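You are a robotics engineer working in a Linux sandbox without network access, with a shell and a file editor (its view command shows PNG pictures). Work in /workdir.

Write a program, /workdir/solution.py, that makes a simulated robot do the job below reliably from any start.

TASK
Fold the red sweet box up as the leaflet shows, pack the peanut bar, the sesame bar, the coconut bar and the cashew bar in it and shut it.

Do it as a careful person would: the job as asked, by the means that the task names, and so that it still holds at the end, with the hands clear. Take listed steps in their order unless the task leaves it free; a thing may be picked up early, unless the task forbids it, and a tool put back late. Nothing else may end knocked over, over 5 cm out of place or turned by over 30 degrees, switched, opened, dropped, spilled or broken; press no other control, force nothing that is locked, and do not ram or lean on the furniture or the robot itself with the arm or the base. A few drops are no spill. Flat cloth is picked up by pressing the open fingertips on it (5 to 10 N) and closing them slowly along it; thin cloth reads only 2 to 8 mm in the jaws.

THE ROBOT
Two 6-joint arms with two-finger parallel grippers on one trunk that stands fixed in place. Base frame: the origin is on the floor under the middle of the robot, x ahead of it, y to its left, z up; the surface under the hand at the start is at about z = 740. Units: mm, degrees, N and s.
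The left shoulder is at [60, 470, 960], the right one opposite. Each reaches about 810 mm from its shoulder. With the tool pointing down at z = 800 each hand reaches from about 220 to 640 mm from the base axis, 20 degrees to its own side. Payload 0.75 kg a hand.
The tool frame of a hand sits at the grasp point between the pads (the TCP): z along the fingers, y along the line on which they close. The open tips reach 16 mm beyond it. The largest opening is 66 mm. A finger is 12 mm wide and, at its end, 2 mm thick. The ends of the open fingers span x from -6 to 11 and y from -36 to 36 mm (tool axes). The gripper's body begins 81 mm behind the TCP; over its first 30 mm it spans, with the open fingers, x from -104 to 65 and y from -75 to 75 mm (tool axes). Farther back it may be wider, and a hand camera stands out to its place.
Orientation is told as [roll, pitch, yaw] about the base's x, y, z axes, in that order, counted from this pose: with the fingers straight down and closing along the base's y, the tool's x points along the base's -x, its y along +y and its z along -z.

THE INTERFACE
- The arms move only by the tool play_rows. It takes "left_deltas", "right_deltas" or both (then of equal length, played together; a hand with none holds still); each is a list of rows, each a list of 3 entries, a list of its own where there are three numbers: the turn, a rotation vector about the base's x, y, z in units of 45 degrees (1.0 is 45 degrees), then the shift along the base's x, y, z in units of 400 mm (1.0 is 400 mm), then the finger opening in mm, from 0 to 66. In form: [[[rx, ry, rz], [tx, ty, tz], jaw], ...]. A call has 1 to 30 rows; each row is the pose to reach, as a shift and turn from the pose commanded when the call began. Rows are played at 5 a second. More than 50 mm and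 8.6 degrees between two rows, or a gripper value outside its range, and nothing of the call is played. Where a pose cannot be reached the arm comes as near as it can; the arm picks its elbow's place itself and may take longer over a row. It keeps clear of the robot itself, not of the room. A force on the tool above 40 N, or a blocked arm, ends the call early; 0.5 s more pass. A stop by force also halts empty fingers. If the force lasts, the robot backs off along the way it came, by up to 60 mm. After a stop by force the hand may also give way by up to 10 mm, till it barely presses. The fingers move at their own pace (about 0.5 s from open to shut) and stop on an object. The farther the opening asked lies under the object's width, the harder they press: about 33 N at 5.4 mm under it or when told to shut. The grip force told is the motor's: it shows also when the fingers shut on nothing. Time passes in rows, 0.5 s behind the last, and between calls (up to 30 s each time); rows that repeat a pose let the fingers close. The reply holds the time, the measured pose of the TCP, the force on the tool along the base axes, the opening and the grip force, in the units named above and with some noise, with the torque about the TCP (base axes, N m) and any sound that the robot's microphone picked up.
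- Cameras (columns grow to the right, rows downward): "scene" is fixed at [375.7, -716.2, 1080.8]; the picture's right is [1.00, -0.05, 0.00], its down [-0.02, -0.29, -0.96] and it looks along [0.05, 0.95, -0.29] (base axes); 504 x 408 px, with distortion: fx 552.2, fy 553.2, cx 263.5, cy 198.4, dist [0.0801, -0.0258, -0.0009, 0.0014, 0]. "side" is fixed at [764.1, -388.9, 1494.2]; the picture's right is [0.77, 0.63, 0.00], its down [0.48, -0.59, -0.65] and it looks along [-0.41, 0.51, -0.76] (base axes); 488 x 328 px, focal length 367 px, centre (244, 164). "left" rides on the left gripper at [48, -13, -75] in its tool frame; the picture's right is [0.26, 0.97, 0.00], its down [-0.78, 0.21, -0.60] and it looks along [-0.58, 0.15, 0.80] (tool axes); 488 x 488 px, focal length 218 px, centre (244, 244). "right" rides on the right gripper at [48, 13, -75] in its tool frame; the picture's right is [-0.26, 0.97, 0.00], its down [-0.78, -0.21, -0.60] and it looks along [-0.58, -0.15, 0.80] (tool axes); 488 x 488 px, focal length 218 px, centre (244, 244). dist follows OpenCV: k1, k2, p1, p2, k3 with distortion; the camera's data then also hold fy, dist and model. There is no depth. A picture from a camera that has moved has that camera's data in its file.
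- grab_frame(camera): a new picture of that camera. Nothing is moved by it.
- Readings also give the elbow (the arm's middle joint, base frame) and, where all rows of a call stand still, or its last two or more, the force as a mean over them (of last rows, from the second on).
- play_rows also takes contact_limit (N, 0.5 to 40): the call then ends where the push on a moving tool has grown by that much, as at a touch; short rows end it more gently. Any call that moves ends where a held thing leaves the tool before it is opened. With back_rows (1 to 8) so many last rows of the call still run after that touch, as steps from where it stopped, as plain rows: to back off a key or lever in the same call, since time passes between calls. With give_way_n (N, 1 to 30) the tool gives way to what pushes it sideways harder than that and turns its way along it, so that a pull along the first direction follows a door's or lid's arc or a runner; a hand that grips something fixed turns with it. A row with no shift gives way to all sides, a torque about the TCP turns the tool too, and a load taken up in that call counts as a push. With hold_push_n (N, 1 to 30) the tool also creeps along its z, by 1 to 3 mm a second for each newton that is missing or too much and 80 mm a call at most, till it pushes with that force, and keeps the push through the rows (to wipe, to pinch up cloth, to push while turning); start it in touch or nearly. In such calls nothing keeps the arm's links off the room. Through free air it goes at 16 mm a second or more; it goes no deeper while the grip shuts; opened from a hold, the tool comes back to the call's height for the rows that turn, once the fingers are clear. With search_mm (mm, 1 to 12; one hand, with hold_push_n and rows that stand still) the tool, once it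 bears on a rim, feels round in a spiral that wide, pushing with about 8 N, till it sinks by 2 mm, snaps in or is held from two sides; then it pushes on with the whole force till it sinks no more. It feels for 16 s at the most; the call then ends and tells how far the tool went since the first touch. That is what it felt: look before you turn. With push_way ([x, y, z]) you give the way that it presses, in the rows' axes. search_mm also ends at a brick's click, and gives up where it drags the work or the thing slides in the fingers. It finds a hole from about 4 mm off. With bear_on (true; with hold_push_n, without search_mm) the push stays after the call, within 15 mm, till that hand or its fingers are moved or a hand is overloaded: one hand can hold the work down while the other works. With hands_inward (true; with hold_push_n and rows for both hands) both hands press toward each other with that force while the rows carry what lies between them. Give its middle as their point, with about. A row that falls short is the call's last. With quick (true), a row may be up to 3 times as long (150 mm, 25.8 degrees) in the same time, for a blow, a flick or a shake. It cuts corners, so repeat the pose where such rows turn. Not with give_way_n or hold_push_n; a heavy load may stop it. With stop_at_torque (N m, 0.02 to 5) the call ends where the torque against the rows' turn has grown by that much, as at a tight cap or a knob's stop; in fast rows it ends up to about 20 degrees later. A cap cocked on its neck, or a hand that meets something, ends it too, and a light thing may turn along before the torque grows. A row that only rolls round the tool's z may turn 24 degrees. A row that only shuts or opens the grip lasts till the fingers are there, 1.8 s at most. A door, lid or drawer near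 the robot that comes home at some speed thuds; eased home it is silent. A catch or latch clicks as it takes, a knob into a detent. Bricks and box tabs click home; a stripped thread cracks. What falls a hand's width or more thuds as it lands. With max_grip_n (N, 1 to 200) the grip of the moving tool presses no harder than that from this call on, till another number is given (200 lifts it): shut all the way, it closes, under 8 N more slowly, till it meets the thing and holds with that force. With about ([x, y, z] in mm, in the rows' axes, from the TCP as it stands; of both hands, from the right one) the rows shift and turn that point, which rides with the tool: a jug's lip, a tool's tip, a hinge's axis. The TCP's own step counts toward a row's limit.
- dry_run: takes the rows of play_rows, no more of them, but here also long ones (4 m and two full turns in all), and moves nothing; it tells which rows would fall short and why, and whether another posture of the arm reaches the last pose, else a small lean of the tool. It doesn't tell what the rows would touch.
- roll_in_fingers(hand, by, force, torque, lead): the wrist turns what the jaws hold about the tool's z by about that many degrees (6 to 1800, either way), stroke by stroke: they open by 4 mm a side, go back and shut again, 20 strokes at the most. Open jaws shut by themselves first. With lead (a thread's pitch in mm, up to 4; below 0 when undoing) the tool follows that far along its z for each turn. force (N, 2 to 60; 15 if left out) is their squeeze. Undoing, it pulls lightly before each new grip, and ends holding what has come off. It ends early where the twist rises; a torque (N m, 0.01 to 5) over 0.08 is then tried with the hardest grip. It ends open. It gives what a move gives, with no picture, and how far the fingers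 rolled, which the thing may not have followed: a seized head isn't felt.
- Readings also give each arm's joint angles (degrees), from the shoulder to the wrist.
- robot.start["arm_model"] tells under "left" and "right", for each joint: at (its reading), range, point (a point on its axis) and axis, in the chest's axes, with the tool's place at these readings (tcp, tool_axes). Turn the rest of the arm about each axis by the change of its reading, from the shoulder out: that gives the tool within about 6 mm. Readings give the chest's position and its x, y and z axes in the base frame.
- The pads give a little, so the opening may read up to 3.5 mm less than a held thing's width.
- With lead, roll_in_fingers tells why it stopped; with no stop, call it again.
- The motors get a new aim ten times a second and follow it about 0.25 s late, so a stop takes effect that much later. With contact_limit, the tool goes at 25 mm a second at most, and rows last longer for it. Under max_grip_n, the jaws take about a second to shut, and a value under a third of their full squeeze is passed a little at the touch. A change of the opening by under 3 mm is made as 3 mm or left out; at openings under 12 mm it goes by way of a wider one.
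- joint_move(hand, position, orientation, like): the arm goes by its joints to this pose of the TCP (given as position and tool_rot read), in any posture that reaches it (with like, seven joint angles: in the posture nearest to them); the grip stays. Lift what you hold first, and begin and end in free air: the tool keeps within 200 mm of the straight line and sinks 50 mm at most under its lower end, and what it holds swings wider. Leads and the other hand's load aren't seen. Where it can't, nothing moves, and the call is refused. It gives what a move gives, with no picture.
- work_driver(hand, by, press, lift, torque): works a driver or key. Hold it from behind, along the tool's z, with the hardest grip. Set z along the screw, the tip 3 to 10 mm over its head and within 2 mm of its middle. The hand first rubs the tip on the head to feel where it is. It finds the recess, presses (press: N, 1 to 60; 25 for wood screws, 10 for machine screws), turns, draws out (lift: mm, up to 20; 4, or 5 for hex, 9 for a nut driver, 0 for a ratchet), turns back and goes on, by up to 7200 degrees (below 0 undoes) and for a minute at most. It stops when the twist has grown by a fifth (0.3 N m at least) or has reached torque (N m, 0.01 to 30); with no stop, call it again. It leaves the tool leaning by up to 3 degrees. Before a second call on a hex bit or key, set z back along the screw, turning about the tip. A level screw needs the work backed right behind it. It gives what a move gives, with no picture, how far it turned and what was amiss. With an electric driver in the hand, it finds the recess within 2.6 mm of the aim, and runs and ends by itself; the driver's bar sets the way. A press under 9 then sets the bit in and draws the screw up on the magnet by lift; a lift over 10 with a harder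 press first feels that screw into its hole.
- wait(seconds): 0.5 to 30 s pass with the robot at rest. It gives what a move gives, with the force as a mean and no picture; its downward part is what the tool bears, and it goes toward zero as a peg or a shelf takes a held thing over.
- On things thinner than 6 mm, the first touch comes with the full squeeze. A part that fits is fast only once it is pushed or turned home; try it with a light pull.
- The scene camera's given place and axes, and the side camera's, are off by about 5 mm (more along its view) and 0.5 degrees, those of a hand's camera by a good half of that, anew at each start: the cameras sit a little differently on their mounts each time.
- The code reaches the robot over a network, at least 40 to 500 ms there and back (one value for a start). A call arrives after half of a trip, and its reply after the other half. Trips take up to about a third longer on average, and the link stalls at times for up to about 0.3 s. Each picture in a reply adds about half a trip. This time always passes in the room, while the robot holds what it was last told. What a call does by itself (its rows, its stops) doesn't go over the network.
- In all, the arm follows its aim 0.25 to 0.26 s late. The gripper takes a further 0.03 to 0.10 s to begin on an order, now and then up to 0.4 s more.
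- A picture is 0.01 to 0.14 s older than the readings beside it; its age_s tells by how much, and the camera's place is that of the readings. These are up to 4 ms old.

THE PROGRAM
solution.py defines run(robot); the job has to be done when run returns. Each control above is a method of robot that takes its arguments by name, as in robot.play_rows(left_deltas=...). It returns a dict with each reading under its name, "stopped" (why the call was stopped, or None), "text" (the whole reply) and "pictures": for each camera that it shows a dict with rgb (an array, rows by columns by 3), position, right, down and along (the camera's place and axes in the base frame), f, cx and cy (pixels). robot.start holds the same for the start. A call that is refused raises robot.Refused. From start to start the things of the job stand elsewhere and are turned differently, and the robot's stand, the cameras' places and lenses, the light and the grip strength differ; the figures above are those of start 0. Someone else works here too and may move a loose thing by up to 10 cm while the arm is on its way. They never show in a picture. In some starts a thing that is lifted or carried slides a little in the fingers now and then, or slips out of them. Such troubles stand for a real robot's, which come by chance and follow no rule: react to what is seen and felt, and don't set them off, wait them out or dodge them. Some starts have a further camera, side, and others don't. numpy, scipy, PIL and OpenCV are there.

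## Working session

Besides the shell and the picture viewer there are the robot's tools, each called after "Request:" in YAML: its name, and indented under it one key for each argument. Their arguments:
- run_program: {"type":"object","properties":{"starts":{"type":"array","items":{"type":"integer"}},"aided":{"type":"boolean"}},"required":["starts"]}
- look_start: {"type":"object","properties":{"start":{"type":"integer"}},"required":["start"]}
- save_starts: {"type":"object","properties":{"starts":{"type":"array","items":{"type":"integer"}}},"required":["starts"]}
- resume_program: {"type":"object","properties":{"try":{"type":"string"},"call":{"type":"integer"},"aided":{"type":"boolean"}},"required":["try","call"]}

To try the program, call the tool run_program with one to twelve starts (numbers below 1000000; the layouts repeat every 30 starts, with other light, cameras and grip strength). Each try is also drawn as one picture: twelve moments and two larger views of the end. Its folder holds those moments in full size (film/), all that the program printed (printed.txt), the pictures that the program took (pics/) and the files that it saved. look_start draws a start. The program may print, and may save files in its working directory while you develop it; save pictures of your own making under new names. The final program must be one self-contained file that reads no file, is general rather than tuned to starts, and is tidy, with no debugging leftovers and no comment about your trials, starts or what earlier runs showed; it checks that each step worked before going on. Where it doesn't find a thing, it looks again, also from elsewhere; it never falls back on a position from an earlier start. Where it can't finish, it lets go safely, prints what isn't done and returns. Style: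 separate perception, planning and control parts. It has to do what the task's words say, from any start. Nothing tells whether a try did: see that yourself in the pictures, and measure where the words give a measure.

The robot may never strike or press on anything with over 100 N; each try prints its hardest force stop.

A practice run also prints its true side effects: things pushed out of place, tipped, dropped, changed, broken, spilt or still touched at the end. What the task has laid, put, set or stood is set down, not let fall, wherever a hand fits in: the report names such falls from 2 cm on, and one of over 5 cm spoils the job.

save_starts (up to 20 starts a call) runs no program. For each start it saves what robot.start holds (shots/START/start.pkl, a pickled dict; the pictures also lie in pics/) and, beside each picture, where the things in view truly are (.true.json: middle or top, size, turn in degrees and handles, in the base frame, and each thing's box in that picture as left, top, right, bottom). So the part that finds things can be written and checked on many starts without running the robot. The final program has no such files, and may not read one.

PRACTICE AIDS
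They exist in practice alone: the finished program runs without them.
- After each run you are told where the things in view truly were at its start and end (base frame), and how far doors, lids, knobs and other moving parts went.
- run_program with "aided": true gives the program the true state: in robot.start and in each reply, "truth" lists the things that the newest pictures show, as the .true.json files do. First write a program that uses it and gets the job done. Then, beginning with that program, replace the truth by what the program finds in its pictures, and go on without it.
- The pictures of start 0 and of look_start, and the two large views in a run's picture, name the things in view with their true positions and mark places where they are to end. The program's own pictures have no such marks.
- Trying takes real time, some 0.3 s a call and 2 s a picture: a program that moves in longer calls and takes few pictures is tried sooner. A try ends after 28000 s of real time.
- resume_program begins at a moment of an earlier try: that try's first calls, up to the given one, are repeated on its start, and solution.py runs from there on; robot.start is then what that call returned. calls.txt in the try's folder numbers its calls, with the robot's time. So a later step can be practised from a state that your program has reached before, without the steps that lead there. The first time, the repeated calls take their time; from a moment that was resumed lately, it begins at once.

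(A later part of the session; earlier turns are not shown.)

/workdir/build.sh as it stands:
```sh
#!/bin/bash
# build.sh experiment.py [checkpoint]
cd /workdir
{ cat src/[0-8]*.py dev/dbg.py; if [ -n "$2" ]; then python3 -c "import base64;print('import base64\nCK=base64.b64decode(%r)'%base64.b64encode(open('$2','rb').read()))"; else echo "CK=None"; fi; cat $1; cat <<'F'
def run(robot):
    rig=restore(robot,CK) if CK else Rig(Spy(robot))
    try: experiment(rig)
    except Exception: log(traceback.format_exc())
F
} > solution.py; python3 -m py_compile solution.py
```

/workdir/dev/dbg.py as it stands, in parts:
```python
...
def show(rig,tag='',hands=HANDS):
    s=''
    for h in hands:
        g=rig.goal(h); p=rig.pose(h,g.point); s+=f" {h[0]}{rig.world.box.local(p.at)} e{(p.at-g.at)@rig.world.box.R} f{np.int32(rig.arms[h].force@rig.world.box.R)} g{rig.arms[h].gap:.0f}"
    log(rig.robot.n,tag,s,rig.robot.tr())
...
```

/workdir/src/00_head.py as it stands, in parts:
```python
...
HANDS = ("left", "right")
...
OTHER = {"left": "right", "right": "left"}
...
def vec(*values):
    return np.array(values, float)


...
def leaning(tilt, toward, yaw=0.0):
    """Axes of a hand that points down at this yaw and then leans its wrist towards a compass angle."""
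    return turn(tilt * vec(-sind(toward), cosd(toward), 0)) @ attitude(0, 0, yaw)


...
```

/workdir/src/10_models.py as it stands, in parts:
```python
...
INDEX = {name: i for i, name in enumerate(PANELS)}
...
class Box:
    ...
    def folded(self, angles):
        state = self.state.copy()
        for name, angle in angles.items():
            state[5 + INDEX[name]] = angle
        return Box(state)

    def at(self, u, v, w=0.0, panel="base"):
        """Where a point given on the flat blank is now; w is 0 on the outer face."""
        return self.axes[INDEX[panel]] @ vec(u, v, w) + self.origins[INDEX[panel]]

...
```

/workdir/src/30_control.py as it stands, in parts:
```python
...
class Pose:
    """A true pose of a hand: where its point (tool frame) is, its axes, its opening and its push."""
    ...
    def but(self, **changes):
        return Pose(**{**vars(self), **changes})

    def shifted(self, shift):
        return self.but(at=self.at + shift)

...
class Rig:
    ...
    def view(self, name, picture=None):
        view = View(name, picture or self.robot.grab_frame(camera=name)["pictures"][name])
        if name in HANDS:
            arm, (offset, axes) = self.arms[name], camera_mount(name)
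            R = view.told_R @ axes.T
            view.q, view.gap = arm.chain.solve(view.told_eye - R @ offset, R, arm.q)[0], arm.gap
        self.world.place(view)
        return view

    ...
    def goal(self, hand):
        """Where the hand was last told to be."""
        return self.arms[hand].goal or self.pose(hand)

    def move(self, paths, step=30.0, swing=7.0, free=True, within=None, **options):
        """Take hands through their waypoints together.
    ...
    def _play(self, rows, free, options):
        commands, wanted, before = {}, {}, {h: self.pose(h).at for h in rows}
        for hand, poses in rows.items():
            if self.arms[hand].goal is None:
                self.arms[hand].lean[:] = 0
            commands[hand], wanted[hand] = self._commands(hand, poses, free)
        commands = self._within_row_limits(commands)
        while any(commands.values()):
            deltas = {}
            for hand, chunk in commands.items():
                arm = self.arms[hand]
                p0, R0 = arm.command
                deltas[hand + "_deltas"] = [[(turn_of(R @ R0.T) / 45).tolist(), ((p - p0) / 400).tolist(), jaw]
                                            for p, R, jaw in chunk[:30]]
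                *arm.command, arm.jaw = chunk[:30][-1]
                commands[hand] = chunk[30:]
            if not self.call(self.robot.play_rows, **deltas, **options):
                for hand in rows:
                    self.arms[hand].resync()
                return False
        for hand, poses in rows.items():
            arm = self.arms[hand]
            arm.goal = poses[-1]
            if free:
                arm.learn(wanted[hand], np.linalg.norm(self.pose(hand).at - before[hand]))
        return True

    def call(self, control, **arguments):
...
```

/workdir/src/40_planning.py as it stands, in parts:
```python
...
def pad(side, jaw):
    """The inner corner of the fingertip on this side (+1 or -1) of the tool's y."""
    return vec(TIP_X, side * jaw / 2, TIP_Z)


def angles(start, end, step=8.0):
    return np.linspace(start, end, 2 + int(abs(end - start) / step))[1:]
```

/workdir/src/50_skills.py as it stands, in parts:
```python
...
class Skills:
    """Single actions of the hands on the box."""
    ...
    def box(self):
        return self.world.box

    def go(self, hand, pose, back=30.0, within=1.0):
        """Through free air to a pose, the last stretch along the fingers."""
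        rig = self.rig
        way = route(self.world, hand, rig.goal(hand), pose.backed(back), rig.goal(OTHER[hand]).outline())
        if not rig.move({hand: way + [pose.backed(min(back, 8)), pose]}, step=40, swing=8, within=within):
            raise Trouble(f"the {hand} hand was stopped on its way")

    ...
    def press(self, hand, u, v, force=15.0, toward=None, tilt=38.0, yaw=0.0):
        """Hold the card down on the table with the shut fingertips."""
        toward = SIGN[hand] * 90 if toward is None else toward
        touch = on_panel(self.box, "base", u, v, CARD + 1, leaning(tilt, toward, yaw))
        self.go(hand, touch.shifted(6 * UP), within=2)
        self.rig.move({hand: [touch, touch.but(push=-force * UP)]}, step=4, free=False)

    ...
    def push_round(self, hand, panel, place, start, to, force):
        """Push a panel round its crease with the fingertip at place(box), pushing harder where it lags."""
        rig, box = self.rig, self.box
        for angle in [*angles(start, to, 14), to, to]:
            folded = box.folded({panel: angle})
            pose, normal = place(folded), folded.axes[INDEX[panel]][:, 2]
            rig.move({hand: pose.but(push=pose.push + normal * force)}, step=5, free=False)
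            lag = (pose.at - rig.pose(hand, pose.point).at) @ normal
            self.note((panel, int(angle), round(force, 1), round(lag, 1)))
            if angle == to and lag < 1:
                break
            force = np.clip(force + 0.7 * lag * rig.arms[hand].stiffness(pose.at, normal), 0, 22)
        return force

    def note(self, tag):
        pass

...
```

```bash
cd /workdir; d=$(ls -d runs/*|tail -1); cat $d/out.txt
```

```text
43 near  l[  1.7 146.2   7.2] e[ 1.7 -2.8  1.7] f[ 5 -1 -1] g66 r[0.3 5.9 3.3] e[ 0.3  0.9 -0.7] f[-2 -4 24] g0 ls:10.9 rs:7.8 box[378 -25 741] y-1
44 under  l[  3.6 144.5   2.1] e[3.6 6.5 0.1] f[-8 11 12] g65 r[0.5 5.9 3.2] e[ 0.5  0.9 -0.8] f[-1 -4 23] g0 ls:10.9 rs:7.8 box[378 -25 741] y-1
45 ('left side', 24, 3, np.float64(-0.4))  l[ -1.6 132.8  12.4] e[-1.6 -2.7 -0.8] f[ 0  1 -9] g66 r[0.4 6.  3.3] e[ 0.4  1.  -0.7] f[-2 -4 24] g0 ls:21.8 rs:7.8 box[378 -25 741] y-1
46 ('left side', 37, np.float64(2.9), np.float64(1.9))  l[ -1.4 130.   18. ] e[-1.4 -0.2 -2.5] f[  0   3 -11] g66 r[0.5 6.  3.3] e[ 0.5  1.  -0.7] f[-2 -3 23] g0 ls:30.3 rs:7.8 box[378 -25 741] y-1
47 ('left side', 50, np.float64(3.5), np.float64(1.5))  l[ -0.2 123.9  23.5] e[-0.2  0.1 -2.3] f[ 0  4 -9] g66 r[0.5 5.9 3.3] e[ 0.5  0.9 -0.7] f[-1 -6 24] g0 ls:42.6 rs:7.8 box[378 -25 741] y-1
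48 ('left side', 50, np.float64(4.0), np.float64(0.5))  l[ -0.3 123.4  24.5] e[-0.3 -0.5 -1.3] f[ 0  3 -9] g66 r[0.5 5.9 3.3] e[ 0.5  0.9 -0.7] f[-2 -5 23] g0 ls:44.0 rs:7.8 box[378 -25 741] y-1
49 released  l[  0.9 136.5  10.8] e[ 0.9 -0.5  0.6] f[ 1 -1  3] g66 r[0.5 6.  3.3] e[ 0.5  1.  -0.7] f[-2 -4 23] g0 ls:20.1 rs:7.8 box[378 -25 741] y-1
50 ('left side', 32, 3, np.float64(-2.8))  l[ -1.7 130.4  19.5] e[-1.7 -2.3  1.8] f[ 0  3 -9] g66 r[0.6 6.  3.3] e[ 0.6  1.  -0.7] f[-2 -5 23] g0 ls:32.3 rs:7.8 box[378 -25 741] y-1
51 ('left side', 44, np.float64(2.0), np.float64(0.9))  l[ -0.8 127.3  22.9] e[-0.8  0.5 -0.8] f[ 0  3 -9] g66 r[0.6 6.  3.3] e[ 0.6  1.  -0.7] f[-2 -3 23] g0 ls:38.6 rs:7.8 box[378 -25 741] y-1
52 ('left side', 56, np.float64(2.3), np.float64(3.1))  l[ -0.1 122.9  25. ] e[-0.1  2.1 -2.4] f[ 0  4 -8] g66 r[0.6 6.  3.3] e[ 0.6  1.  -0.7] f[-2 -5 24] g0 ls:45.0 rs:7.8 box[378 -25 741] y-1
53 ('left side', 68, np.float64(3.3), np.float64(4.6))  l[ -0.  118.2  26.6] e[-0.   3.7 -3. ] f[-7 12  5] g66 r[0.6 6.  3.3] e[ 0.6  1.  -0.7] f[-1 -4 23] g0 ls:53.3 rs:7.8 box[378 -25 741] y-1
54 ('left side', 80, np.float64(4.7), np.float64(2.6))  l[  0.3 110.6  29.1] e[ 0.3  2.5 -1.2] f[-6 11  4] g66 r[0.6 6.  3.3] e[ 0.6  1.  -0.7] f[-1 -5 23] g0 ls:67.7 rs:7.8 box[378 -25 741] y-1
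55 ('left side', 80, np.float64(5.5), np.float64(0.6))  l[  0.6 108.6  29.8] e[ 0.6  0.5 -0.5] f[-3 11  5] g66 r[0.6 6.  3.3] e[ 0.6  1.  -0.7] f[-2 -4 24] g0 ls:71.6 rs:7.8 box[378 -25 741] y-1
56 released  l[ -0.3 125.4  23.1] e[-0.3 -0.8 -1. ] f[1 0 4] g66 r[0.6 6.  3.3] e[ 0.6  1.  -0.7] f[-1 -4 22] g0 ls:41.2 rs:7.8 box[378 -25 741] y-1
57 ('left side', 58, 3, np.float64(-0.2))  l[ -1.1 119.3  27.5] e[-1.1 -0.5 -0.4] f[ 1  2 -9] g66 r[0.6 6.  3.3] e[ 0.6  1.  -0.7] f[-2 -4 24] g0 ls:52.8 rs:7.8 box[378 -25 741] y-1
58 ('left side', 71, np.float64(2.9), np.float64(0.7))  l[ -0.9 113.2  28.9] e[-0.9  0.4 -0.9] f[-6 10  5] g66 r[0.6 6.  3.3] e[ 0.6  1.  -0.7] f[-2 -4 23] g0 ls:63.1 rs:7.8 box[378 -25 741] y-1
59 ('left side', 84, np.float64(3.1), np.float64(2.8))  l[ -0.3 108.6  28.2] e[-0.3  2.5 -2.5] f[-8 12  5] g66 r[0.7 6.  3.3] e[ 0.7  1.  -0.7] f[-1 -4 22] g0 ls:71.2 rs:7.8 box[378 -25 741] y-1
60 ('left side', 97, np.float64(4.1), np.float64(1.9))  l[  0.3 101.5  29.3] e[ 0.3  2.1 -1.6] f[-6 11  5] g66 r[0.7 6.  3.3] e[ 0.7  1.  -0.7] f[-1 -4 23] g0 ls:85.8 rs:7.8 box[378 -25 741] y-1
61 ('left side', 110, np.float64(4.8), np.float64(1.7))  l[ 0.2 96.  26.1] e[ 0.2  3.1 -3.6] f[-6 11  4] g66 r[0.7 6.  3.3] e[ 0.7  1.  -0.7] f[-2 -3 23] g0 ls:97.7 rs:7.8 box[378 -25 741] y-1
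62 ('left side', 110, np.float64(5.6), np.float64(0.8))  l[ 0.2 95.  25.9] e[ 0.2  2.2 -3.8] f[-5 11  5] g66 r[0.7 6.  3.3] e[ 0.7  1.  -0.7] f[-1 -4 24] g0 ls:99.9 rs:7.8 box[378 -25 741] y-1
63 released  l[  2.2 111.8  29.3] e[ 2.2  1.1 -0.9] f[ 9 -6 -9] g66 r[0.7 6.1 3.3] e[ 0.7  1.1 -0.7] f[-2 -4 23] g0 ls:66.8 rs:7.8 box[378 -25 741] y-1
   ? call 66  left {'hand': -23}
   ? call 67  left {'hand': -23}
   ? call 68  left {'hand': -23}
  !call 68 stopped None ['left hand out of reach, approached as far as the arm can: row 1 (row 1: the arm would meet the other arm; short by 5.0 mm and 1.0 degrees)']
   ? call 69  left {'hand': -23}
  !call 69 stopped None ['left hand out of reach, approached as far as the arm can: row 1 (row 1: the arm would meet the other arm; short by 11.0 mm and 2.0 degrees)']
   ? call 70  left {'hand': -24}
   ? call 71  right {'hand': -23}
74 near  l[ 7.2 -2.4  3.6] e[ 7.2  2.6 -0.4] f[ 5  2 21] g0 r[   1.5 -148.7    6.4] e[1.5 0.3 0.9] f[ 5  2 -5] g66 ls:51.7 rs:7.7 box[379 -24 741] y-1
75 under  l[ 7.2 -2.3  3.5] e[ 7.2  2.7 -0.5] f[ 5  1 21] g0 r[   1.9 -145.2    2. ] e[ 1.9 -7.2 -0. ] f[-10 -12  14] g65 ls:51.7 rs:7.7 box[379 -24 741] y-1
76 ('right side', 24, 3, np.float64(0.7))  l[ 7.  -2.4  3.6] e[ 7.   2.6 -0.4] f[ 6  3 22] g0 r[   0.5 -137.4   12.9] e[ 0.5 -1.7 -0. ] f[  0  -4 -10] g66 ls:51.7 rs:24.4 box[379 -24 741] y-1
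77 ('right side', 36, np.float64(3.3), np.float64(1.3))  l[ 7.  -2.4  3.6] e[ 7.   2.6 -0.4] f[ 6  2 22] g0 r[   0.5 -133.3   20.5] e[ 0.5 -2.7  0.4] f[ 0 -6 -9] g66 ls:51.7 rs:36.6 box[379 -24 741] y-1
78 ('right side', 48, np.float64(3.8), np.float64(1.7))  l[ 7.1 -2.4  3.6] e[ 7.1  2.6 -0.4] f[ 6  2 23] g0 r[   0.5 -127.2   25.9] e[ 0.5 -2.7  0.6] f[ 0 -6 -9] g66 ls:51.7 rs:48.6 box[379 -24 741] y-1
79 ('right side', 61, np.float64(4.4), np.float64(-0.1))  l[ 7.1 -2.4  3.6] e[ 7.1  2.6 -0.4] f[ 6  1 21] g0 r[   0.9 -118.8   29.8] e[ 0.9 -0.6  1.4] f[ 0 -5 -7] g66 ls:51.7 rs:65.2 box[379 -24 741] y-1
80 ('right side', 73, np.float64(4.4), np.float64(0.7))  l[ 6.9 -2.3  3.6] e[ 6.9  2.7 -0.4] f[ 7  2 23] g0 r[   0.8 -112.7   30.9] e[ 0.8 -1.   0.9] f[ -5 -10   6] g66 ls:51.7 rs:76.6 box[379 -24 741] y-1
81 ('right side', 85, np.float64(4.7), np.float64(0.8))  l[ 6.9 -2.3  3.6] e[ 6.9  2.7 -0.4] f[ 4  2 22] g0 r[   0.6 -106.2   31.9] e[ 0.6 -0.9  1.2] f[-4 -9  4] g66 ls:51.7 rs:89.1 box[379 -24 741] y-1
82 ('right side', 97, np.float64(5.0), np.float64(0.7))  l[ 6.9 -2.3  3.6] e[ 6.9  2.7 -0.4] f[ 6  1 22] g0 r[ -1.8 -99.9  29.8] e[-1.8 -0.9 -1.1] f[ -5 -10   6] g66 ls:51.7 rs:102.3 box[379 -24 741] y-1
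83 ('right side', 110, np.float64(5.3), np.float64(-0.0))  l[ 7.  -2.3  3.6] e[ 7.   2.7 -0.4] f[ 5  1 23] g0 r[ -1.6 -93.6  27.6] e[-1.6 -0.7 -2.2] f[-5 -8  6] g66 ls:51.7 rs:115.8 box[379 -24 741] y-1
84 released  l[ 6.9 -2.3  3.6] e[ 6.9  2.7 -0.4] f[ 5  3 22] g0 r[   1.9 -112.6   28.7] e[ 1.9 -1.9 -1.5] f[ 8  5 -8] g66 ls:51.7 rs:75.9 box[379 -24 741] y-1
CHECKPOINT sides 86
```

```bash
cd /workdir; sed -i 's/self.note((panel, int(angle), round(force, 1), round(lag, 1)))/self.note(f"{panel} {angle:.0f} F{force:.1f} lag{lag:.1f}")/' src/50_skills.py
cat > dev/x13.py <<'E'
def experiment(rig):
    S=Skills(rig)
    for h,s in (('right',-1),):
        name=h+' side'; R=S.box.R@leaning(45,s*90)
        def place(box):
            a=box[name]
            return Pose(box.at(0,s*np.interp(a,(10,45,80),(139,135,131)),np.interp(a,(10,45),(-3.5,0)),name),R,66,pad(s,66),-1*s*box.axes[INDEX[name]][:,1])
        S.press(OTHER[h],0,-s*45,force=18,tilt=35)
        a=45
        S.go(h,place(S.box.folded({name:a})).but(push=(0,0,0)))
        for to,hold in ((112,20),(130,0),(150,0),(165,0)):
            f=S.push_round(h,name,place,a,to,4.5)
            if hold: rig.call(rig.robot.wait,seconds=hold); S.note('held')
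            a=to/2-12
            rig.move({h:[place(S.box.folded({name:b})).but(push=(0,0,0)) for b in angles(to,a)]},step=5,free=False); S.note('released')
        rig.call(rig.robot.wait,seconds=20); rig.view('side'); S.note('later')
E
./build.sh dev/x13.py runs/021_start2/sides.ck
```

```text
(no output)
```

Request:
resume_program:
  try: "runs/021_start2"
  call: 86
  aided: true

```text
start 2: the program ran to its end; ended at 250 s after 47 calls; force stops 0; side effects: sweet box is still touched; picture: runs/022_start2/film.png
truly, at the start (base frame, mm): red sweet box middle [380.0, -21.0, 741.0], turned -91.0 degrees; peanut bar middle [338.0, 253.0, 748.0], turned -105.0 degrees; red sweet box inside top [381.0, -21.0, 743.0], turned -91.0 degrees; sesame bar middle [489.0, 209.0, 748.0], turned 85.0 degrees; coconut bar middle [281.0, -263.0, 748.0], turned 62.0 degrees; cashew bar middle [376.0, -287.0, 748.0], turned 52.0 degrees; red sweet box right side middle [377.0, -144.0, 741.0], turned to 0.0 degrees (shut 90.0, open 0.0); red sweet box right back ear middle [459.0, -145.0, 741.0], turned to 0.0 degrees (shut 90.0, open 0.0); red sweet box right front ear middle [292.0, -141.0, 741.0], turned to -0.0 degrees (shut 90.0, open 0.0); red sweet box back wall middle [463.0, -24.0, 741.0], turned to -0.0 degrees (shut 90.0, open 0.0); red sweet box right lid wing middle [541.0, -138.0, 741.0], turned to 0.0 degrees (shut 90.0, open 0.0); red sweet box front wall middle [296.0, -19.0, 741.0], turned to -0.0 degrees (shut 90.0, open 0.0); red sweet box wall top middle [273.0, -19.0, 741.0], turned to -0.0 degrees (shut 90.0, open 0.0); red sweet box inner wall middle [249.0, -18.0, 741.0], turned to 0.0 degrees (shut 90.0, open 0.0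); red sweet box lid middle [541.0, -26.0, 741.0], turned to -0.0 degrees (shut 90.0, open 0.0); red sweet box left front ear middle [298.0, 103.0, 741.0], turned to -0.0 degrees (shut 90.0, open 0.0)
truly, at the end (base frame, mm): red sweet box middle [373.0, -29.0, 741.0], turned -91.0 degrees; peanut bar middle [338.0, 253.0, 748.0], turned -105.0 degrees; red sweet box inside top [374.0, -29.0, 743.0], turned -91.0 degrees; sesame bar middle [489.0, 209.0, 748.0], turned 85.0 degrees; coconut bar middle [281.0, -263.0, 748.0], turned 62.0 degrees; cashew bar middle [376.0, -287.0, 748.0], turned 52.0 degrees; red sweet box right side middle [372.0, -129.0, 762.0], turned to 94.6 degrees (shut 90.0, open 0.0); red sweet box left side middle [374.0, 85.0, 758.0], turned to 51.6 degrees (shut 90.0, open 0.0); red sweet box right back ear middle [448.0, -145.0, 763.0], turned to -42.2 degrees (shut 90.0, open 0.0); red sweet box left back ear middle [456.0, 84.0, 757.0], turned to 0.0 degrees (shut 90.0, open 0.0); red sweet box back wall middle [456.0, -30.0, 741.0], turned to 0.0 degrees (shut 90.0, open 0.0); red sweet box right front ear middle [293.0, -145.0, 763.0], turned to -42.2 degrees (shut 90.0, open 0.0); red sweet box left front ear middle [289.0, 86.0, 758.0], turned to -0.0 degrees (shut 90.0, open 0.0); red sweet box front wall middle [289.0, -28.0, 742.0], turned to 0.0 degrees (shut 90.0, open 0.0); red sweet box wall top middle [265.0, -28.0, 742.0], turned to -0.0 degrees (shut 90.0, open 0.0); red sweet box inner wall middle [242.0, -28.0, 742.0], turned to -0.0 degrees (shut 90.0, open 0.0)
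truly, parts that move: red sweet box right side turns from 90 (shut) to 0 (open) degrees: 0 at the start, 0 to 161.6 on the way, 94.6 at the end; red sweet box right back ear turns from 90 (shut) to 0 (open) degrees: 0 at the start, -78.9 to 0 on the way, -42.2 at the end; red sweet box right front ear turns from 90 (shut) to 0 (open) degrees: -0 at the start, -78.9 to -0 on the way, -42.2 at the end; red sweet box back wall turns from 90 (shut) to 0 (open) degrees: -0 at the start, -0 to -0 on the way, 0 at the end; red sweet box right lid wing turns from 90 (shut) to 0 (open) degrees: 0 at the start, 0 to 0 on the way, 0 at the end; red sweet box front wall turns from 90 (shut) to 0 (open) degrees: -0 at the start, -0 to -0 on the way, 0 at the end; red sweet box wall top turns from 90 (shut) to 0 (open) degrees: -0 at the start, -0 to -0 on the way, -0 at the end; red sweet box inner wall turns from 90 (shut) to 0 (open) degrees: 0 at the start, 0 to 0 on the way, -0 at the end
```

```bash
cd /workdir; d=$(ls -d runs/*|tail -1); cat $d/out.txt | cut -c1-220 | sed 's/ l\[.*g0//'
```

```text
94 right side 58 F4.5 lag-4.8  r[  -1.5 -115.1   30. ] e[-1.5  4.4  2. ] f[ 1 -2 -9] g66 ls:51.6 rs:80.8 box[371 -29 741] y-1
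95 right side 72 F2.8 lag-1.6  r[  -1.2 -111.    30.8] e[-1.2  1.5  0.8] f[-6 -7  4] g66 ls:51.6 rs:88.8 box[371 -29 741] y-1
96 right side 85 F2.3 lag1.4  r[  -0.9 -106.9   30.6] e[-0.9 -1.4 -0.2] f[-5 -7  3] g66 ls:51.6 rs:97.4 box[371 -29 741] y-1
97 right side 99 F2.8 lag2.4  r[   1.  -101.    30.7] e[ 1.  -2.4 -0.2] f[-6 -8  5] g66 ls:51.6 rs:107.9 box[371 -29 741] y-1
98 right side 112 F3.9 lag1.7  r[  1.9 -93.6  29.5] e[ 1.9 -1.8  0.1] f[-6 -8  6] g66 ls:51.6 rs:122.2 box[371 -29 741] y-1
99 right side 112 F4.8 lag0.1  r[  1.8 -92.3  28.6] e[ 1.8 -0.5 -0.8] f[-5 -8  5] g66 ls:51.6 rs:124.9 box[371 -29 741] y-1
100 held  r[  1.8 -90.9  27.7] e[ 1.8  0.9 -1.7] f[ 0 -4  3] g66 ls:51.6 rs:128.3 box[371 -29 741] y-1
101 released  r[   1.5 -125.9   25.4] e[1.5 0.9 1.7] f[0 0 3] g66 ls:51.6 rs:76.0 box[371 -29 741] y-1
102 right side 56 F4.5 lag-8.2  r[  -2.1 -114.5   33.1] e[-2.1  6.1  5.6] f[ 0 -1 -8] g66 ls:51.6 rs:83.8 box[371 -29 741] y-1
103 right side 69 F1.7 lag-2.6  r[   0.6 -112.2   31.7] e[0.6 2.  2.1] f[-5 -5  3] g66 ls:51.6 rs:88.0 box[371 -29 741] y-1
104 right side 81 F0.8 lag1.7  r[   2.4 -109.3   29.6] e[ 2.4 -1.6 -0.8] f[-3 -4  3] g66 ls:51.6 rs:93.0 box[371 -29 741] y-1
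105 right side 93 F1.4 lag3.0  r[   2.6 -104.4   30. ] e[ 2.6 -3.  -1.1] f[-6 -7  4] g66 ls:51.6 rs:102.9 box[371 -29 741] y-1
106 right side 105 F2.6 lag2.1  r[  2.  -97.4  29.7] e[ 2.  -2.3 -0.7] f[-6 -7  4] g66 ls:51.6 rs:116.2 box[371 -29 741] y-1
107 right side 118 F3.7 lag2.2  r[  1.8 -92.4  26.6] e[ 1.8 -3.3 -1.7] f[-5 -9  5] g66 ls:51.6 rs:127.5 box[371 -29 741] y-1
108 right side 130 F5.0 lag2.7  r[  2.  -88.6  23.4] e[ 2.  -4.9 -1.7] f[ -6 -12  10] g66 ls:51.6 rs:137.1 rfe:-3.7 rbe:-3.7 box[371 -29 741] y-1
109 right side 130 F6.9 lag1.5  r[  2.  -87.7  22.7] e[ 2.  -4.  -2.4] f[ -4 -11   9] g66 ls:51.6 rs:139.0 rfe:-9.2 rbe:-9.2 box[371 -29 741] y-1
110 right side 130 F8.0 lag1.1  r[  2.  -87.4  22.4] e[ 2.  -3.7 -2.6] f[ -7 -12   8] g66 ls:51.6 rs:139.9 rfe:-11.5 rbe:-11.5 box[371 -29 741] y-1
111 released  r[   1.  -123.4   28.2] e[ 1.  -1.1  1.5] f[0 1 2] g66 ls:51.6 rs:80.7 rfe:-1.1 rbe:-1.1 box[371 -29 741] y-1
112 right side 67 F4.5 lag-5.6  r[  -2.  -110.2   32.2] e[-2.   4.9  2.8] f[-5 -5  1] g66 ls:51.6 rs:91.5 rfe:-1.1 rbe:-1.1 box[371 -29 741] y-1
113 right side 81 F2.6 lag-1.8  r[  -0.  -106.2   31.9] e[-0.   1.5  1.6] f[-6 -6  4] g66 ls:51.6 rs:99.0 rfe:-1.1 rbe:-1.1 box[371 -29 741] y-1
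114 right side 95 F1.9 lag1.9  r[  -0.  -102.6   31.1] e[-0.  -1.9  0. ] f[-6 -7  4] g66 ls:51.6 rs:106.2 rfe:-1.1 rbe:-1.1 box[371 -29 741] y-1
115 right side 108 F2.8 lag1.8  r[  1.3 -95.5  30. ] e[ 1.3 -1.9 -0. ] f[-6 -7  5] g66 ls:51.6 rs:119.2 rfe:-1.1 rbe:-1.1 box[371 -29 741] y-1
116 right side 122 F3.7 lag1.3  r[  1.3 -89.5  25.8] e[ 1.3 -2.5 -1.5] f[-5 -8  5] g66 ls:51.6 rs:132.7 rfe:-1.1 rbe:-1.1 box[371 -29 741] y-1
117 right side 136 F4.5 lag3.2  r[  1.5 -86.2  22.8] e[ 1.5 -4.9 -0.2] f[-10 -13  14] g66 ls:51.6 rs:140.7 rfe:-10.6 rbe:-10.6 box[372 -29 741] y-1
118 right side 150 F7.0 lag4.9  r[  1.5 -83.8  19.2] e[ 1.5 -7.1  1.6] f[-12 -19  22] g65 ls:51.6 rs:148.5 rfe:-30.9 rbe:-30.9 box[372 -29 741] y-1
119 right side 150 F11.0 lag0.1  r[  1.7 -81.4  14.9] e[ 1.7 -4.7 -2.6] f[ -7 -12  13] g65 ls:51.6 rs:158.2 rfe:-69.2 rbe:-69.1 box[372 -29 741] y-1
120 released  r[   1.6 -118.1   31.1] e[ 1.6 -1.   2.3] f[ 7  5 -7] g66 ls:51.6 rs:88.3 rfe:-33.2 rbe:-33.3 box[372 -29 741] y-1
121 right side 76 F4.5 lag-7.7  r[  -2.9 -103.6   35. ] e[-2.9  6.7  4.8] f[-7 -5  4] g66 ls:51.6 rs:102.8 rfe:-33.2 rbe:-33.3 box[372 -29 741] y-1
122 right side 88 F1.8 lag-0.9  r[  -0.5 -102.9   32.1] e[-0.5  0.9  1.2] f[-6 -5  3] g66 ls:51.6 rs:105.2 rfe:-33.2 rbe:-33.3 box[372 -29 741] y-1
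123 right side 101 F1.4 lag1.0  r[  1.3 -98.2  31.1] e[ 1.3 -0.9  0.4] f[-7 -6  4] g66 ls:51.6 rs:113.8 rfe:-33.2 rbe:-33.2 box[372 -29 741] y-1
124 right side 114 F1.9 lag2.6  r[  1.4 -93.7  29.1] e[ 1.4 -2.8  0. ] f[-6 -8  5] g66 ls:51.6 rs:122.6 rfe:-33.2 rbe:-33.2 box[372 -29 741] y-1
125 right side 127 F3.3 lag1.0  r[  1.4 -87.5  24.5] e[ 1.4 -2.4 -1.6] f[-4 -8  6] g66 ls:51.6 rs:137.3 rfe:-33.2 rbe:-33.2 box[372 -29 741] y-1
126 right side 140 F4.0 lag1.5  r[  1.3 -84.1  20.3] e[ 1.3 -4.  -1.5] f[-7 -9  8] g66 ls:51.6 rs:147.5 rfe:-36.6 rbe:-36.6 box[372 -29 741] y-1
127 right side 152 F5.2 lag2.5  r[  1.4 -81.7  16.5] e[ 1.4 -5.6 -0.1] f[ -7 -11  11] g66 ls:51.6 rs:155.7 rfe:-61.3 rbe:-61.3 box[372 -29 741] y-1
128 right side 165 F7.2 lag4.9  r[  1.7 -80.6  13.7] e[ 1.7 -7.2  3.1] f[-13 -20  23] g65 ls:51.6 rs:161.1 rfe:-78.6 rbe:-78.6 box[372 -29 741] y-1
129 right side 165 F10.6 lag4.6  r[  2.  -80.5  13.4] e[ 2.  -7.1  2.8] f[-10 -17  27] g65 ls:51.6 rs:161.4 rfe:-78.9 rbe:-78.9 box[372 -29 741] y-1
130 right side 165 F13.7 lag4.2  r[  2.1 -80.5  13. ] e[ 2.1 -7.1  2.4] f[ -8 -20  31] g65 ls:51.6 rs:161.6 rfe:-78.9 rbe:-78.9 box[372 -29 741] y0
131 released  r[   2.6 -113.9   32.6] e[ 2.6 -0.8  2.8] f[ 7  6 -8] g66 ls:51.6 rs:94.6 rfe:-42.2 rbe:-42.2 box[372 -29 741] y0
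133 later  r[   2.  -114.2   35.1] e[ 2.  -1.1  5.2] f[ 3  2 -3] g66 ls:51.6 rs:94.6 rfe:-42.2 rbe:-42.2 box[373 -29 741] y-1
```

```bash
cd /workdir; cat > dev/x13.py <<'E'
def experiment(rig):
    S=Skills(rig); S.look(HANDS+('side',)); Skills.note=lambda *a:None
    for h,s in (('left',1),):
        name=h+' side'; R=S.box.R@leaning(45,s*90)
        def place(box):
            a=box[name]
            return Pose(box.at(0,s*np.interp(a,(10,45,80),(139,135,131)),np.interp(a,(10,45),(-3.5,0)),name),R,66,pad(s,66),-1*s*box.axes[INDEX[name]][:,1])
        rig.move({h:rig.goal(h).shifted(vec(0,100,40))})
        S.press(OTHER[h],0,-s*45,force=18,tilt=35)
        a=40
        S.go(h,place(S.box.folded({name:a})).but(push=(0,0,0)))
        for to,holds in ((125,()),(125,(5,)),(125,(15,)),(125,(30,30)),(125,(30,30,30,30))):
            rig.move({h:[place(S.box.folded({name:b})).but(push=S.box.folded({name:b}).axes[INDEX[name]][:,2]*np.interp(b,(40,125),(3,5.5))) for b in angles(a,to)]},step=8,free=False); show(rig,'top',[h])
            for t in holds: rig.call(rig.robot.wait,seconds=t); rig.view(h); show(rig,f'held {t}',[h])
            rig.move({h:[place(S.box.folded({name:b})).but(push=(0,0,0)) for b in angles(to,a)]},step=12,free=False); show(rig,'released',[h])
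        rig.call(rig.robot.wait,seconds=30); rig.view('side'); show(rig,'later',[h])
E
./build.sh dev/x13.py runs/021_start2/sides.ck
```

```text
(no output)
```

Request:
resume_program:
  try: "runs/021_start2"
  call: 86
  aided: true

```text
start 2: the program ran to its end; ended at 431 s after 35 calls; force stops 0; side effects: sweet box is still touched; picture: runs/023_start2/film.png
truly, at the start (base frame, mm): red sweet box middle [380.0, -21.0, 741.0], turned -91.0 degrees; peanut bar middle [338.0, 253.0, 748.0], turned -105.0 degrees; red sweet box inside top [381.0, -21.0, 743.0], turned -91.0 degrees; sesame bar middle [489.0, 209.0, 748.0], turned 85.0 degrees; coconut bar middle [281.0, -263.0, 748.0], turned 62.0 degrees; cashew bar middle [376.0, -287.0, 748.0], turned 52.0 degrees; red sweet box right side middle [377.0, -144.0, 741.0], turned to 0.0 degrees (shut 90.0, open 0.0); red sweet box right back ear middle [459.0, -145.0, 741.0], turned to 0.0 degrees (shut 90.0, open 0.0); red sweet box right front ear middle [292.0, -141.0, 741.0], turned to -0.0 degrees (shut 90.0, open 0.0); red sweet box back wall middle [463.0, -24.0, 741.0], turned to -0.0 degrees (shut 90.0, open 0.0); red sweet box right lid wing middle [541.0, -138.0, 741.0], turned to 0.0 degrees (shut 90.0, open 0.0); red sweet box front wall middle [296.0, -19.0, 741.0], turned to -0.0 degrees (shut 90.0, open 0.0); red sweet box wall top middle [273.0, -19.0, 741.0], turned to -0.0 degrees (shut 90.0, open 0.0); red sweet box inner wall middle [249.0, -18.0, 741.0], turned to 0.0 degrees (shut 90.0, open 0.0); red sweet box lid middle [541.0, -26.0, 741.0], turned to -0.0 degrees (shut 90.0, open 0.0); red sweet box left front ear middle [298.0, 103.0, 741.0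], turned to -0.0 degrees (shut 90.0, open 0.0)
truly, at the end (base frame, mm): red sweet box middle [372.0, -28.0, 741.0], turned -90.0 degrees; peanut bar middle [338.0, 253.0, 748.0], turned -105.0 degrees; red sweet box inside top [374.0, -28.0, 743.0], turned -90.0 degrees; sesame bar middle [489.0, 209.0, 748.0], turned 85.0 degrees; coconut bar middle [281.0, -263.0, 748.0], turned 62.0 degrees; cashew bar middle [376.0, -287.0, 748.0], turned 52.0 degrees; red sweet box left side middle [373.0, 78.0, 762.0], turned to 76.9 degrees (shut 90.0, open 0.0); red sweet box right side middle [371.0, -140.0, 759.0], turned to 58.2 degrees (shut 90.0, open 0.0); red sweet box left back ear middle [455.0, 78.0, 761.0], turned to 0.0 degrees (shut 90.0, open 0.0); red sweet box back wall middle [455.0, -28.0, 741.0], turned to 0.0 degrees (shut 90.0, open 0.0); red sweet box right back ear middle [453.0, -141.0, 759.0], turned to 0.0 degrees (shut 90.0, open 0.0); red sweet box left front ear middle [288.0, 79.0, 761.0], turned to 0.0 degrees (shut 90.0, open 0.0); red sweet box front wall middle [289.0, -27.0, 742.0], turned to 0.0 degrees (shut 90.0, open 0.0); red sweet box right front ear middle [286.0, -139.0, 759.0], turned to 0.0 degrees (shut 90.0, open 0.0); red sweet box wall top middle [265.0, -27.0, 742.0], turned to -0.0 degrees (shut 90.0, open 0.0); red sweet box inner wall middle [241.0, -27.0, 742.0], turned to -0.0 degrees (shut 90.0, open 0.0)
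truly, parts that move: red sweet box right side turns from 90 (shut) to 0 (open) degrees: 0 at the start, 0 to 58.3 on the way, 58.2 at the end; red sweet box right back ear turns from 90 (shut) to 0 (open) degrees: 0 at the start, 0 to 0 on the way, 0 at the end; red sweet box right front ear turns from 90 (shut) to 0 (open) degrees: -0 at the start, -0 to -0 on the way, 0 at the end; red sweet box back wall turns from 90 (shut) to 0 (open) degrees: -0 at the start, -0 to -0 on the way, 0 at the end; red sweet box right lid wing turns from 90 (shut) to 0 (open) degrees: 0 at the start, 0 to 0 on the way, 0 at the end; red sweet box front wall turns from 90 (shut) to 0 (open) degrees: -0 at the start, -0 to -0 on the way, 0 at the end; red sweet box wall top turns from 90 (shut) to 0 (open) degrees: -0 at the start, -0 to -0 on the way, -0 at the end; red sweet box inner wall turns from 90 (shut) to 0 (open) degrees: 0 at the start, 0 to 0 on the way, -0 at the end
```

```bash
cd /workdir; d=$(ls -d runs/*|tail -1); cat $d/out.txt | cut -c1-220; tail -32 $d/calls.txt | tr '\n' ';' | sed 's/play_rows/p/g;s/grab_frame/g/g'
```

```text
94 top  l[-2.3 84.5 26.1] e[-2.3 -1.3 -0.4] f[-5  9  7] g66 ls:116.9 rs:58.3 box[371 -28 741] y0
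95 released  l[ -0.3 127.8  22. ] e[-0.3 -1.1  0.1] f[0 0 4] g66 ls:58.9 rs:58.3 box[371 -28 741] y0
96 top  l[-2.9 84.9 24.3] e[-2.9 -1.  -2.3] f[-6  9  6] g66 ls:118.4 rs:58.3 box[371 -28 741] y0
98 held 5  l[-2.7 83.5 23.6] e[-2.7 -2.3 -3. ] f[-4  8  6] g66 ls:121.7 rs:58.3 box[371 -28 741] y0
99 released  l[ -0.3 127.5  22.9] e[-0.3 -1.3  1. ] f[ 1 -2  3] g66 ls:70.6 rs:58.3 box[371 -28 741] y0
100 top  l[-3.9 83.8 24.6] e[-3.9 -2.  -1.9] f[-5  8  6] g66 ls:120.1 rs:58.3 box[371 -28 741] y0
102 held 15  l[-3.5 82.1 23.9] e[-3.5 -3.7 -2.7] f[-1  4  4] g66 ls:123.9 rs:58.3 box[371 -28 741] y0
103 released  l[ -0.3 127.4  21.5] e[-0.3 -1.5 -0.4] f[ 1 -2  3] g66 ls:73.2 rs:58.3 box[371 -28 741] y0
104 top  l[-4.1 82.7 25.1] e[-4.1 -3.1 -1.5] f[-5  8  7] g66 ls:122.2 rs:58.3 box[371 -28 741] y0
106 held 30  l[-3.8 80.1 23.6] e[-3.8 -5.7 -3. ] f[-1  4  3] g66 ls:128.1 rs:58.3 box[371 -28 741] y0
108 held 30  l[-3.7 79.7 23.2] e[-3.7 -6.1 -3.4] f[0 2 3] g66 ls:129.5 rs:58.3 box[371 -28 741] y0
109 released  l[  0.4 127.6  21.9] e[ 0.4 -1.2  0. ] f[ 1 -1  4] g66 ls:76.9 rs:58.3 box[371 -28 741] y0
110 top  l[-4.9 81.5 25.1] e[-4.9 -4.3 -1.5] f[-7  8  6] g66 ls:124.1 rs:58.3 box[371 -28 741] y0
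112 held 30  l[-4.5 79.7 24. ] e[-4.5 -6.1 -2.6] f[-1  4  3] g66 ls:128.4 rs:58.3 box[372 -28 741] y0
114 held 30  l[-4.4 79.5 23.8] e[-4.4 -6.3 -2.8] f[0 2 1] g66 ls:129.1 rs:58.2 box[372 -28 741] y0
116 held 30  l[-4.3 79.4 23.8] e[-4.3 -6.4 -2.8] f[0 2 1] g66 ls:129.2 rs:58.2 box[372 -28 741] y0
118 held 30  l[-4.3 79.4 23.7] e[-4.3 -6.4 -2.9] f[0 2 2] g66 ls:129.2 rs:58.2 box[372 -28 741] y0
119 released  l[  0.1 126.8  22. ] e[ 0.1 -2.   0.1] f[0 0 2] g66 ls:76.9 rs:58.2 box[372 -28 741] y0
121 later  l[ -2.5 128.8  18.6] e[-2.5 -0.1 -3.3] f[0 0 1] g66 ls:76.9 rs:58.2 box[372 -28 741] y0
90 154.3 s p;91 155.9 s p;92 157.4 s p;93 158.9 s p;94 162.1 s p;95 165.3 s p;96 168.5 s p;97 174.2 s wait;98 174.5 s g;99 177.7 s p;100 180.9 s p;101 196.7 s wait;102 196.9 s g;103 200.2 s p;104 203.4 s p;105 234.1 s wait;106 234.3 s g;107 265.2 s wait;108 265.4 s g;109 268.8 s p;110 272.1 s p;111 302.8 s wait;112 303.1 s g;113 333.9 s wait;114 334.2 s g;115 365.0 s wait;116 365.2 s g;117 396.1 s wait;118 396.4 s g;119 399.8 s p;120 430.5 s wait;121 430.8 s g;
```

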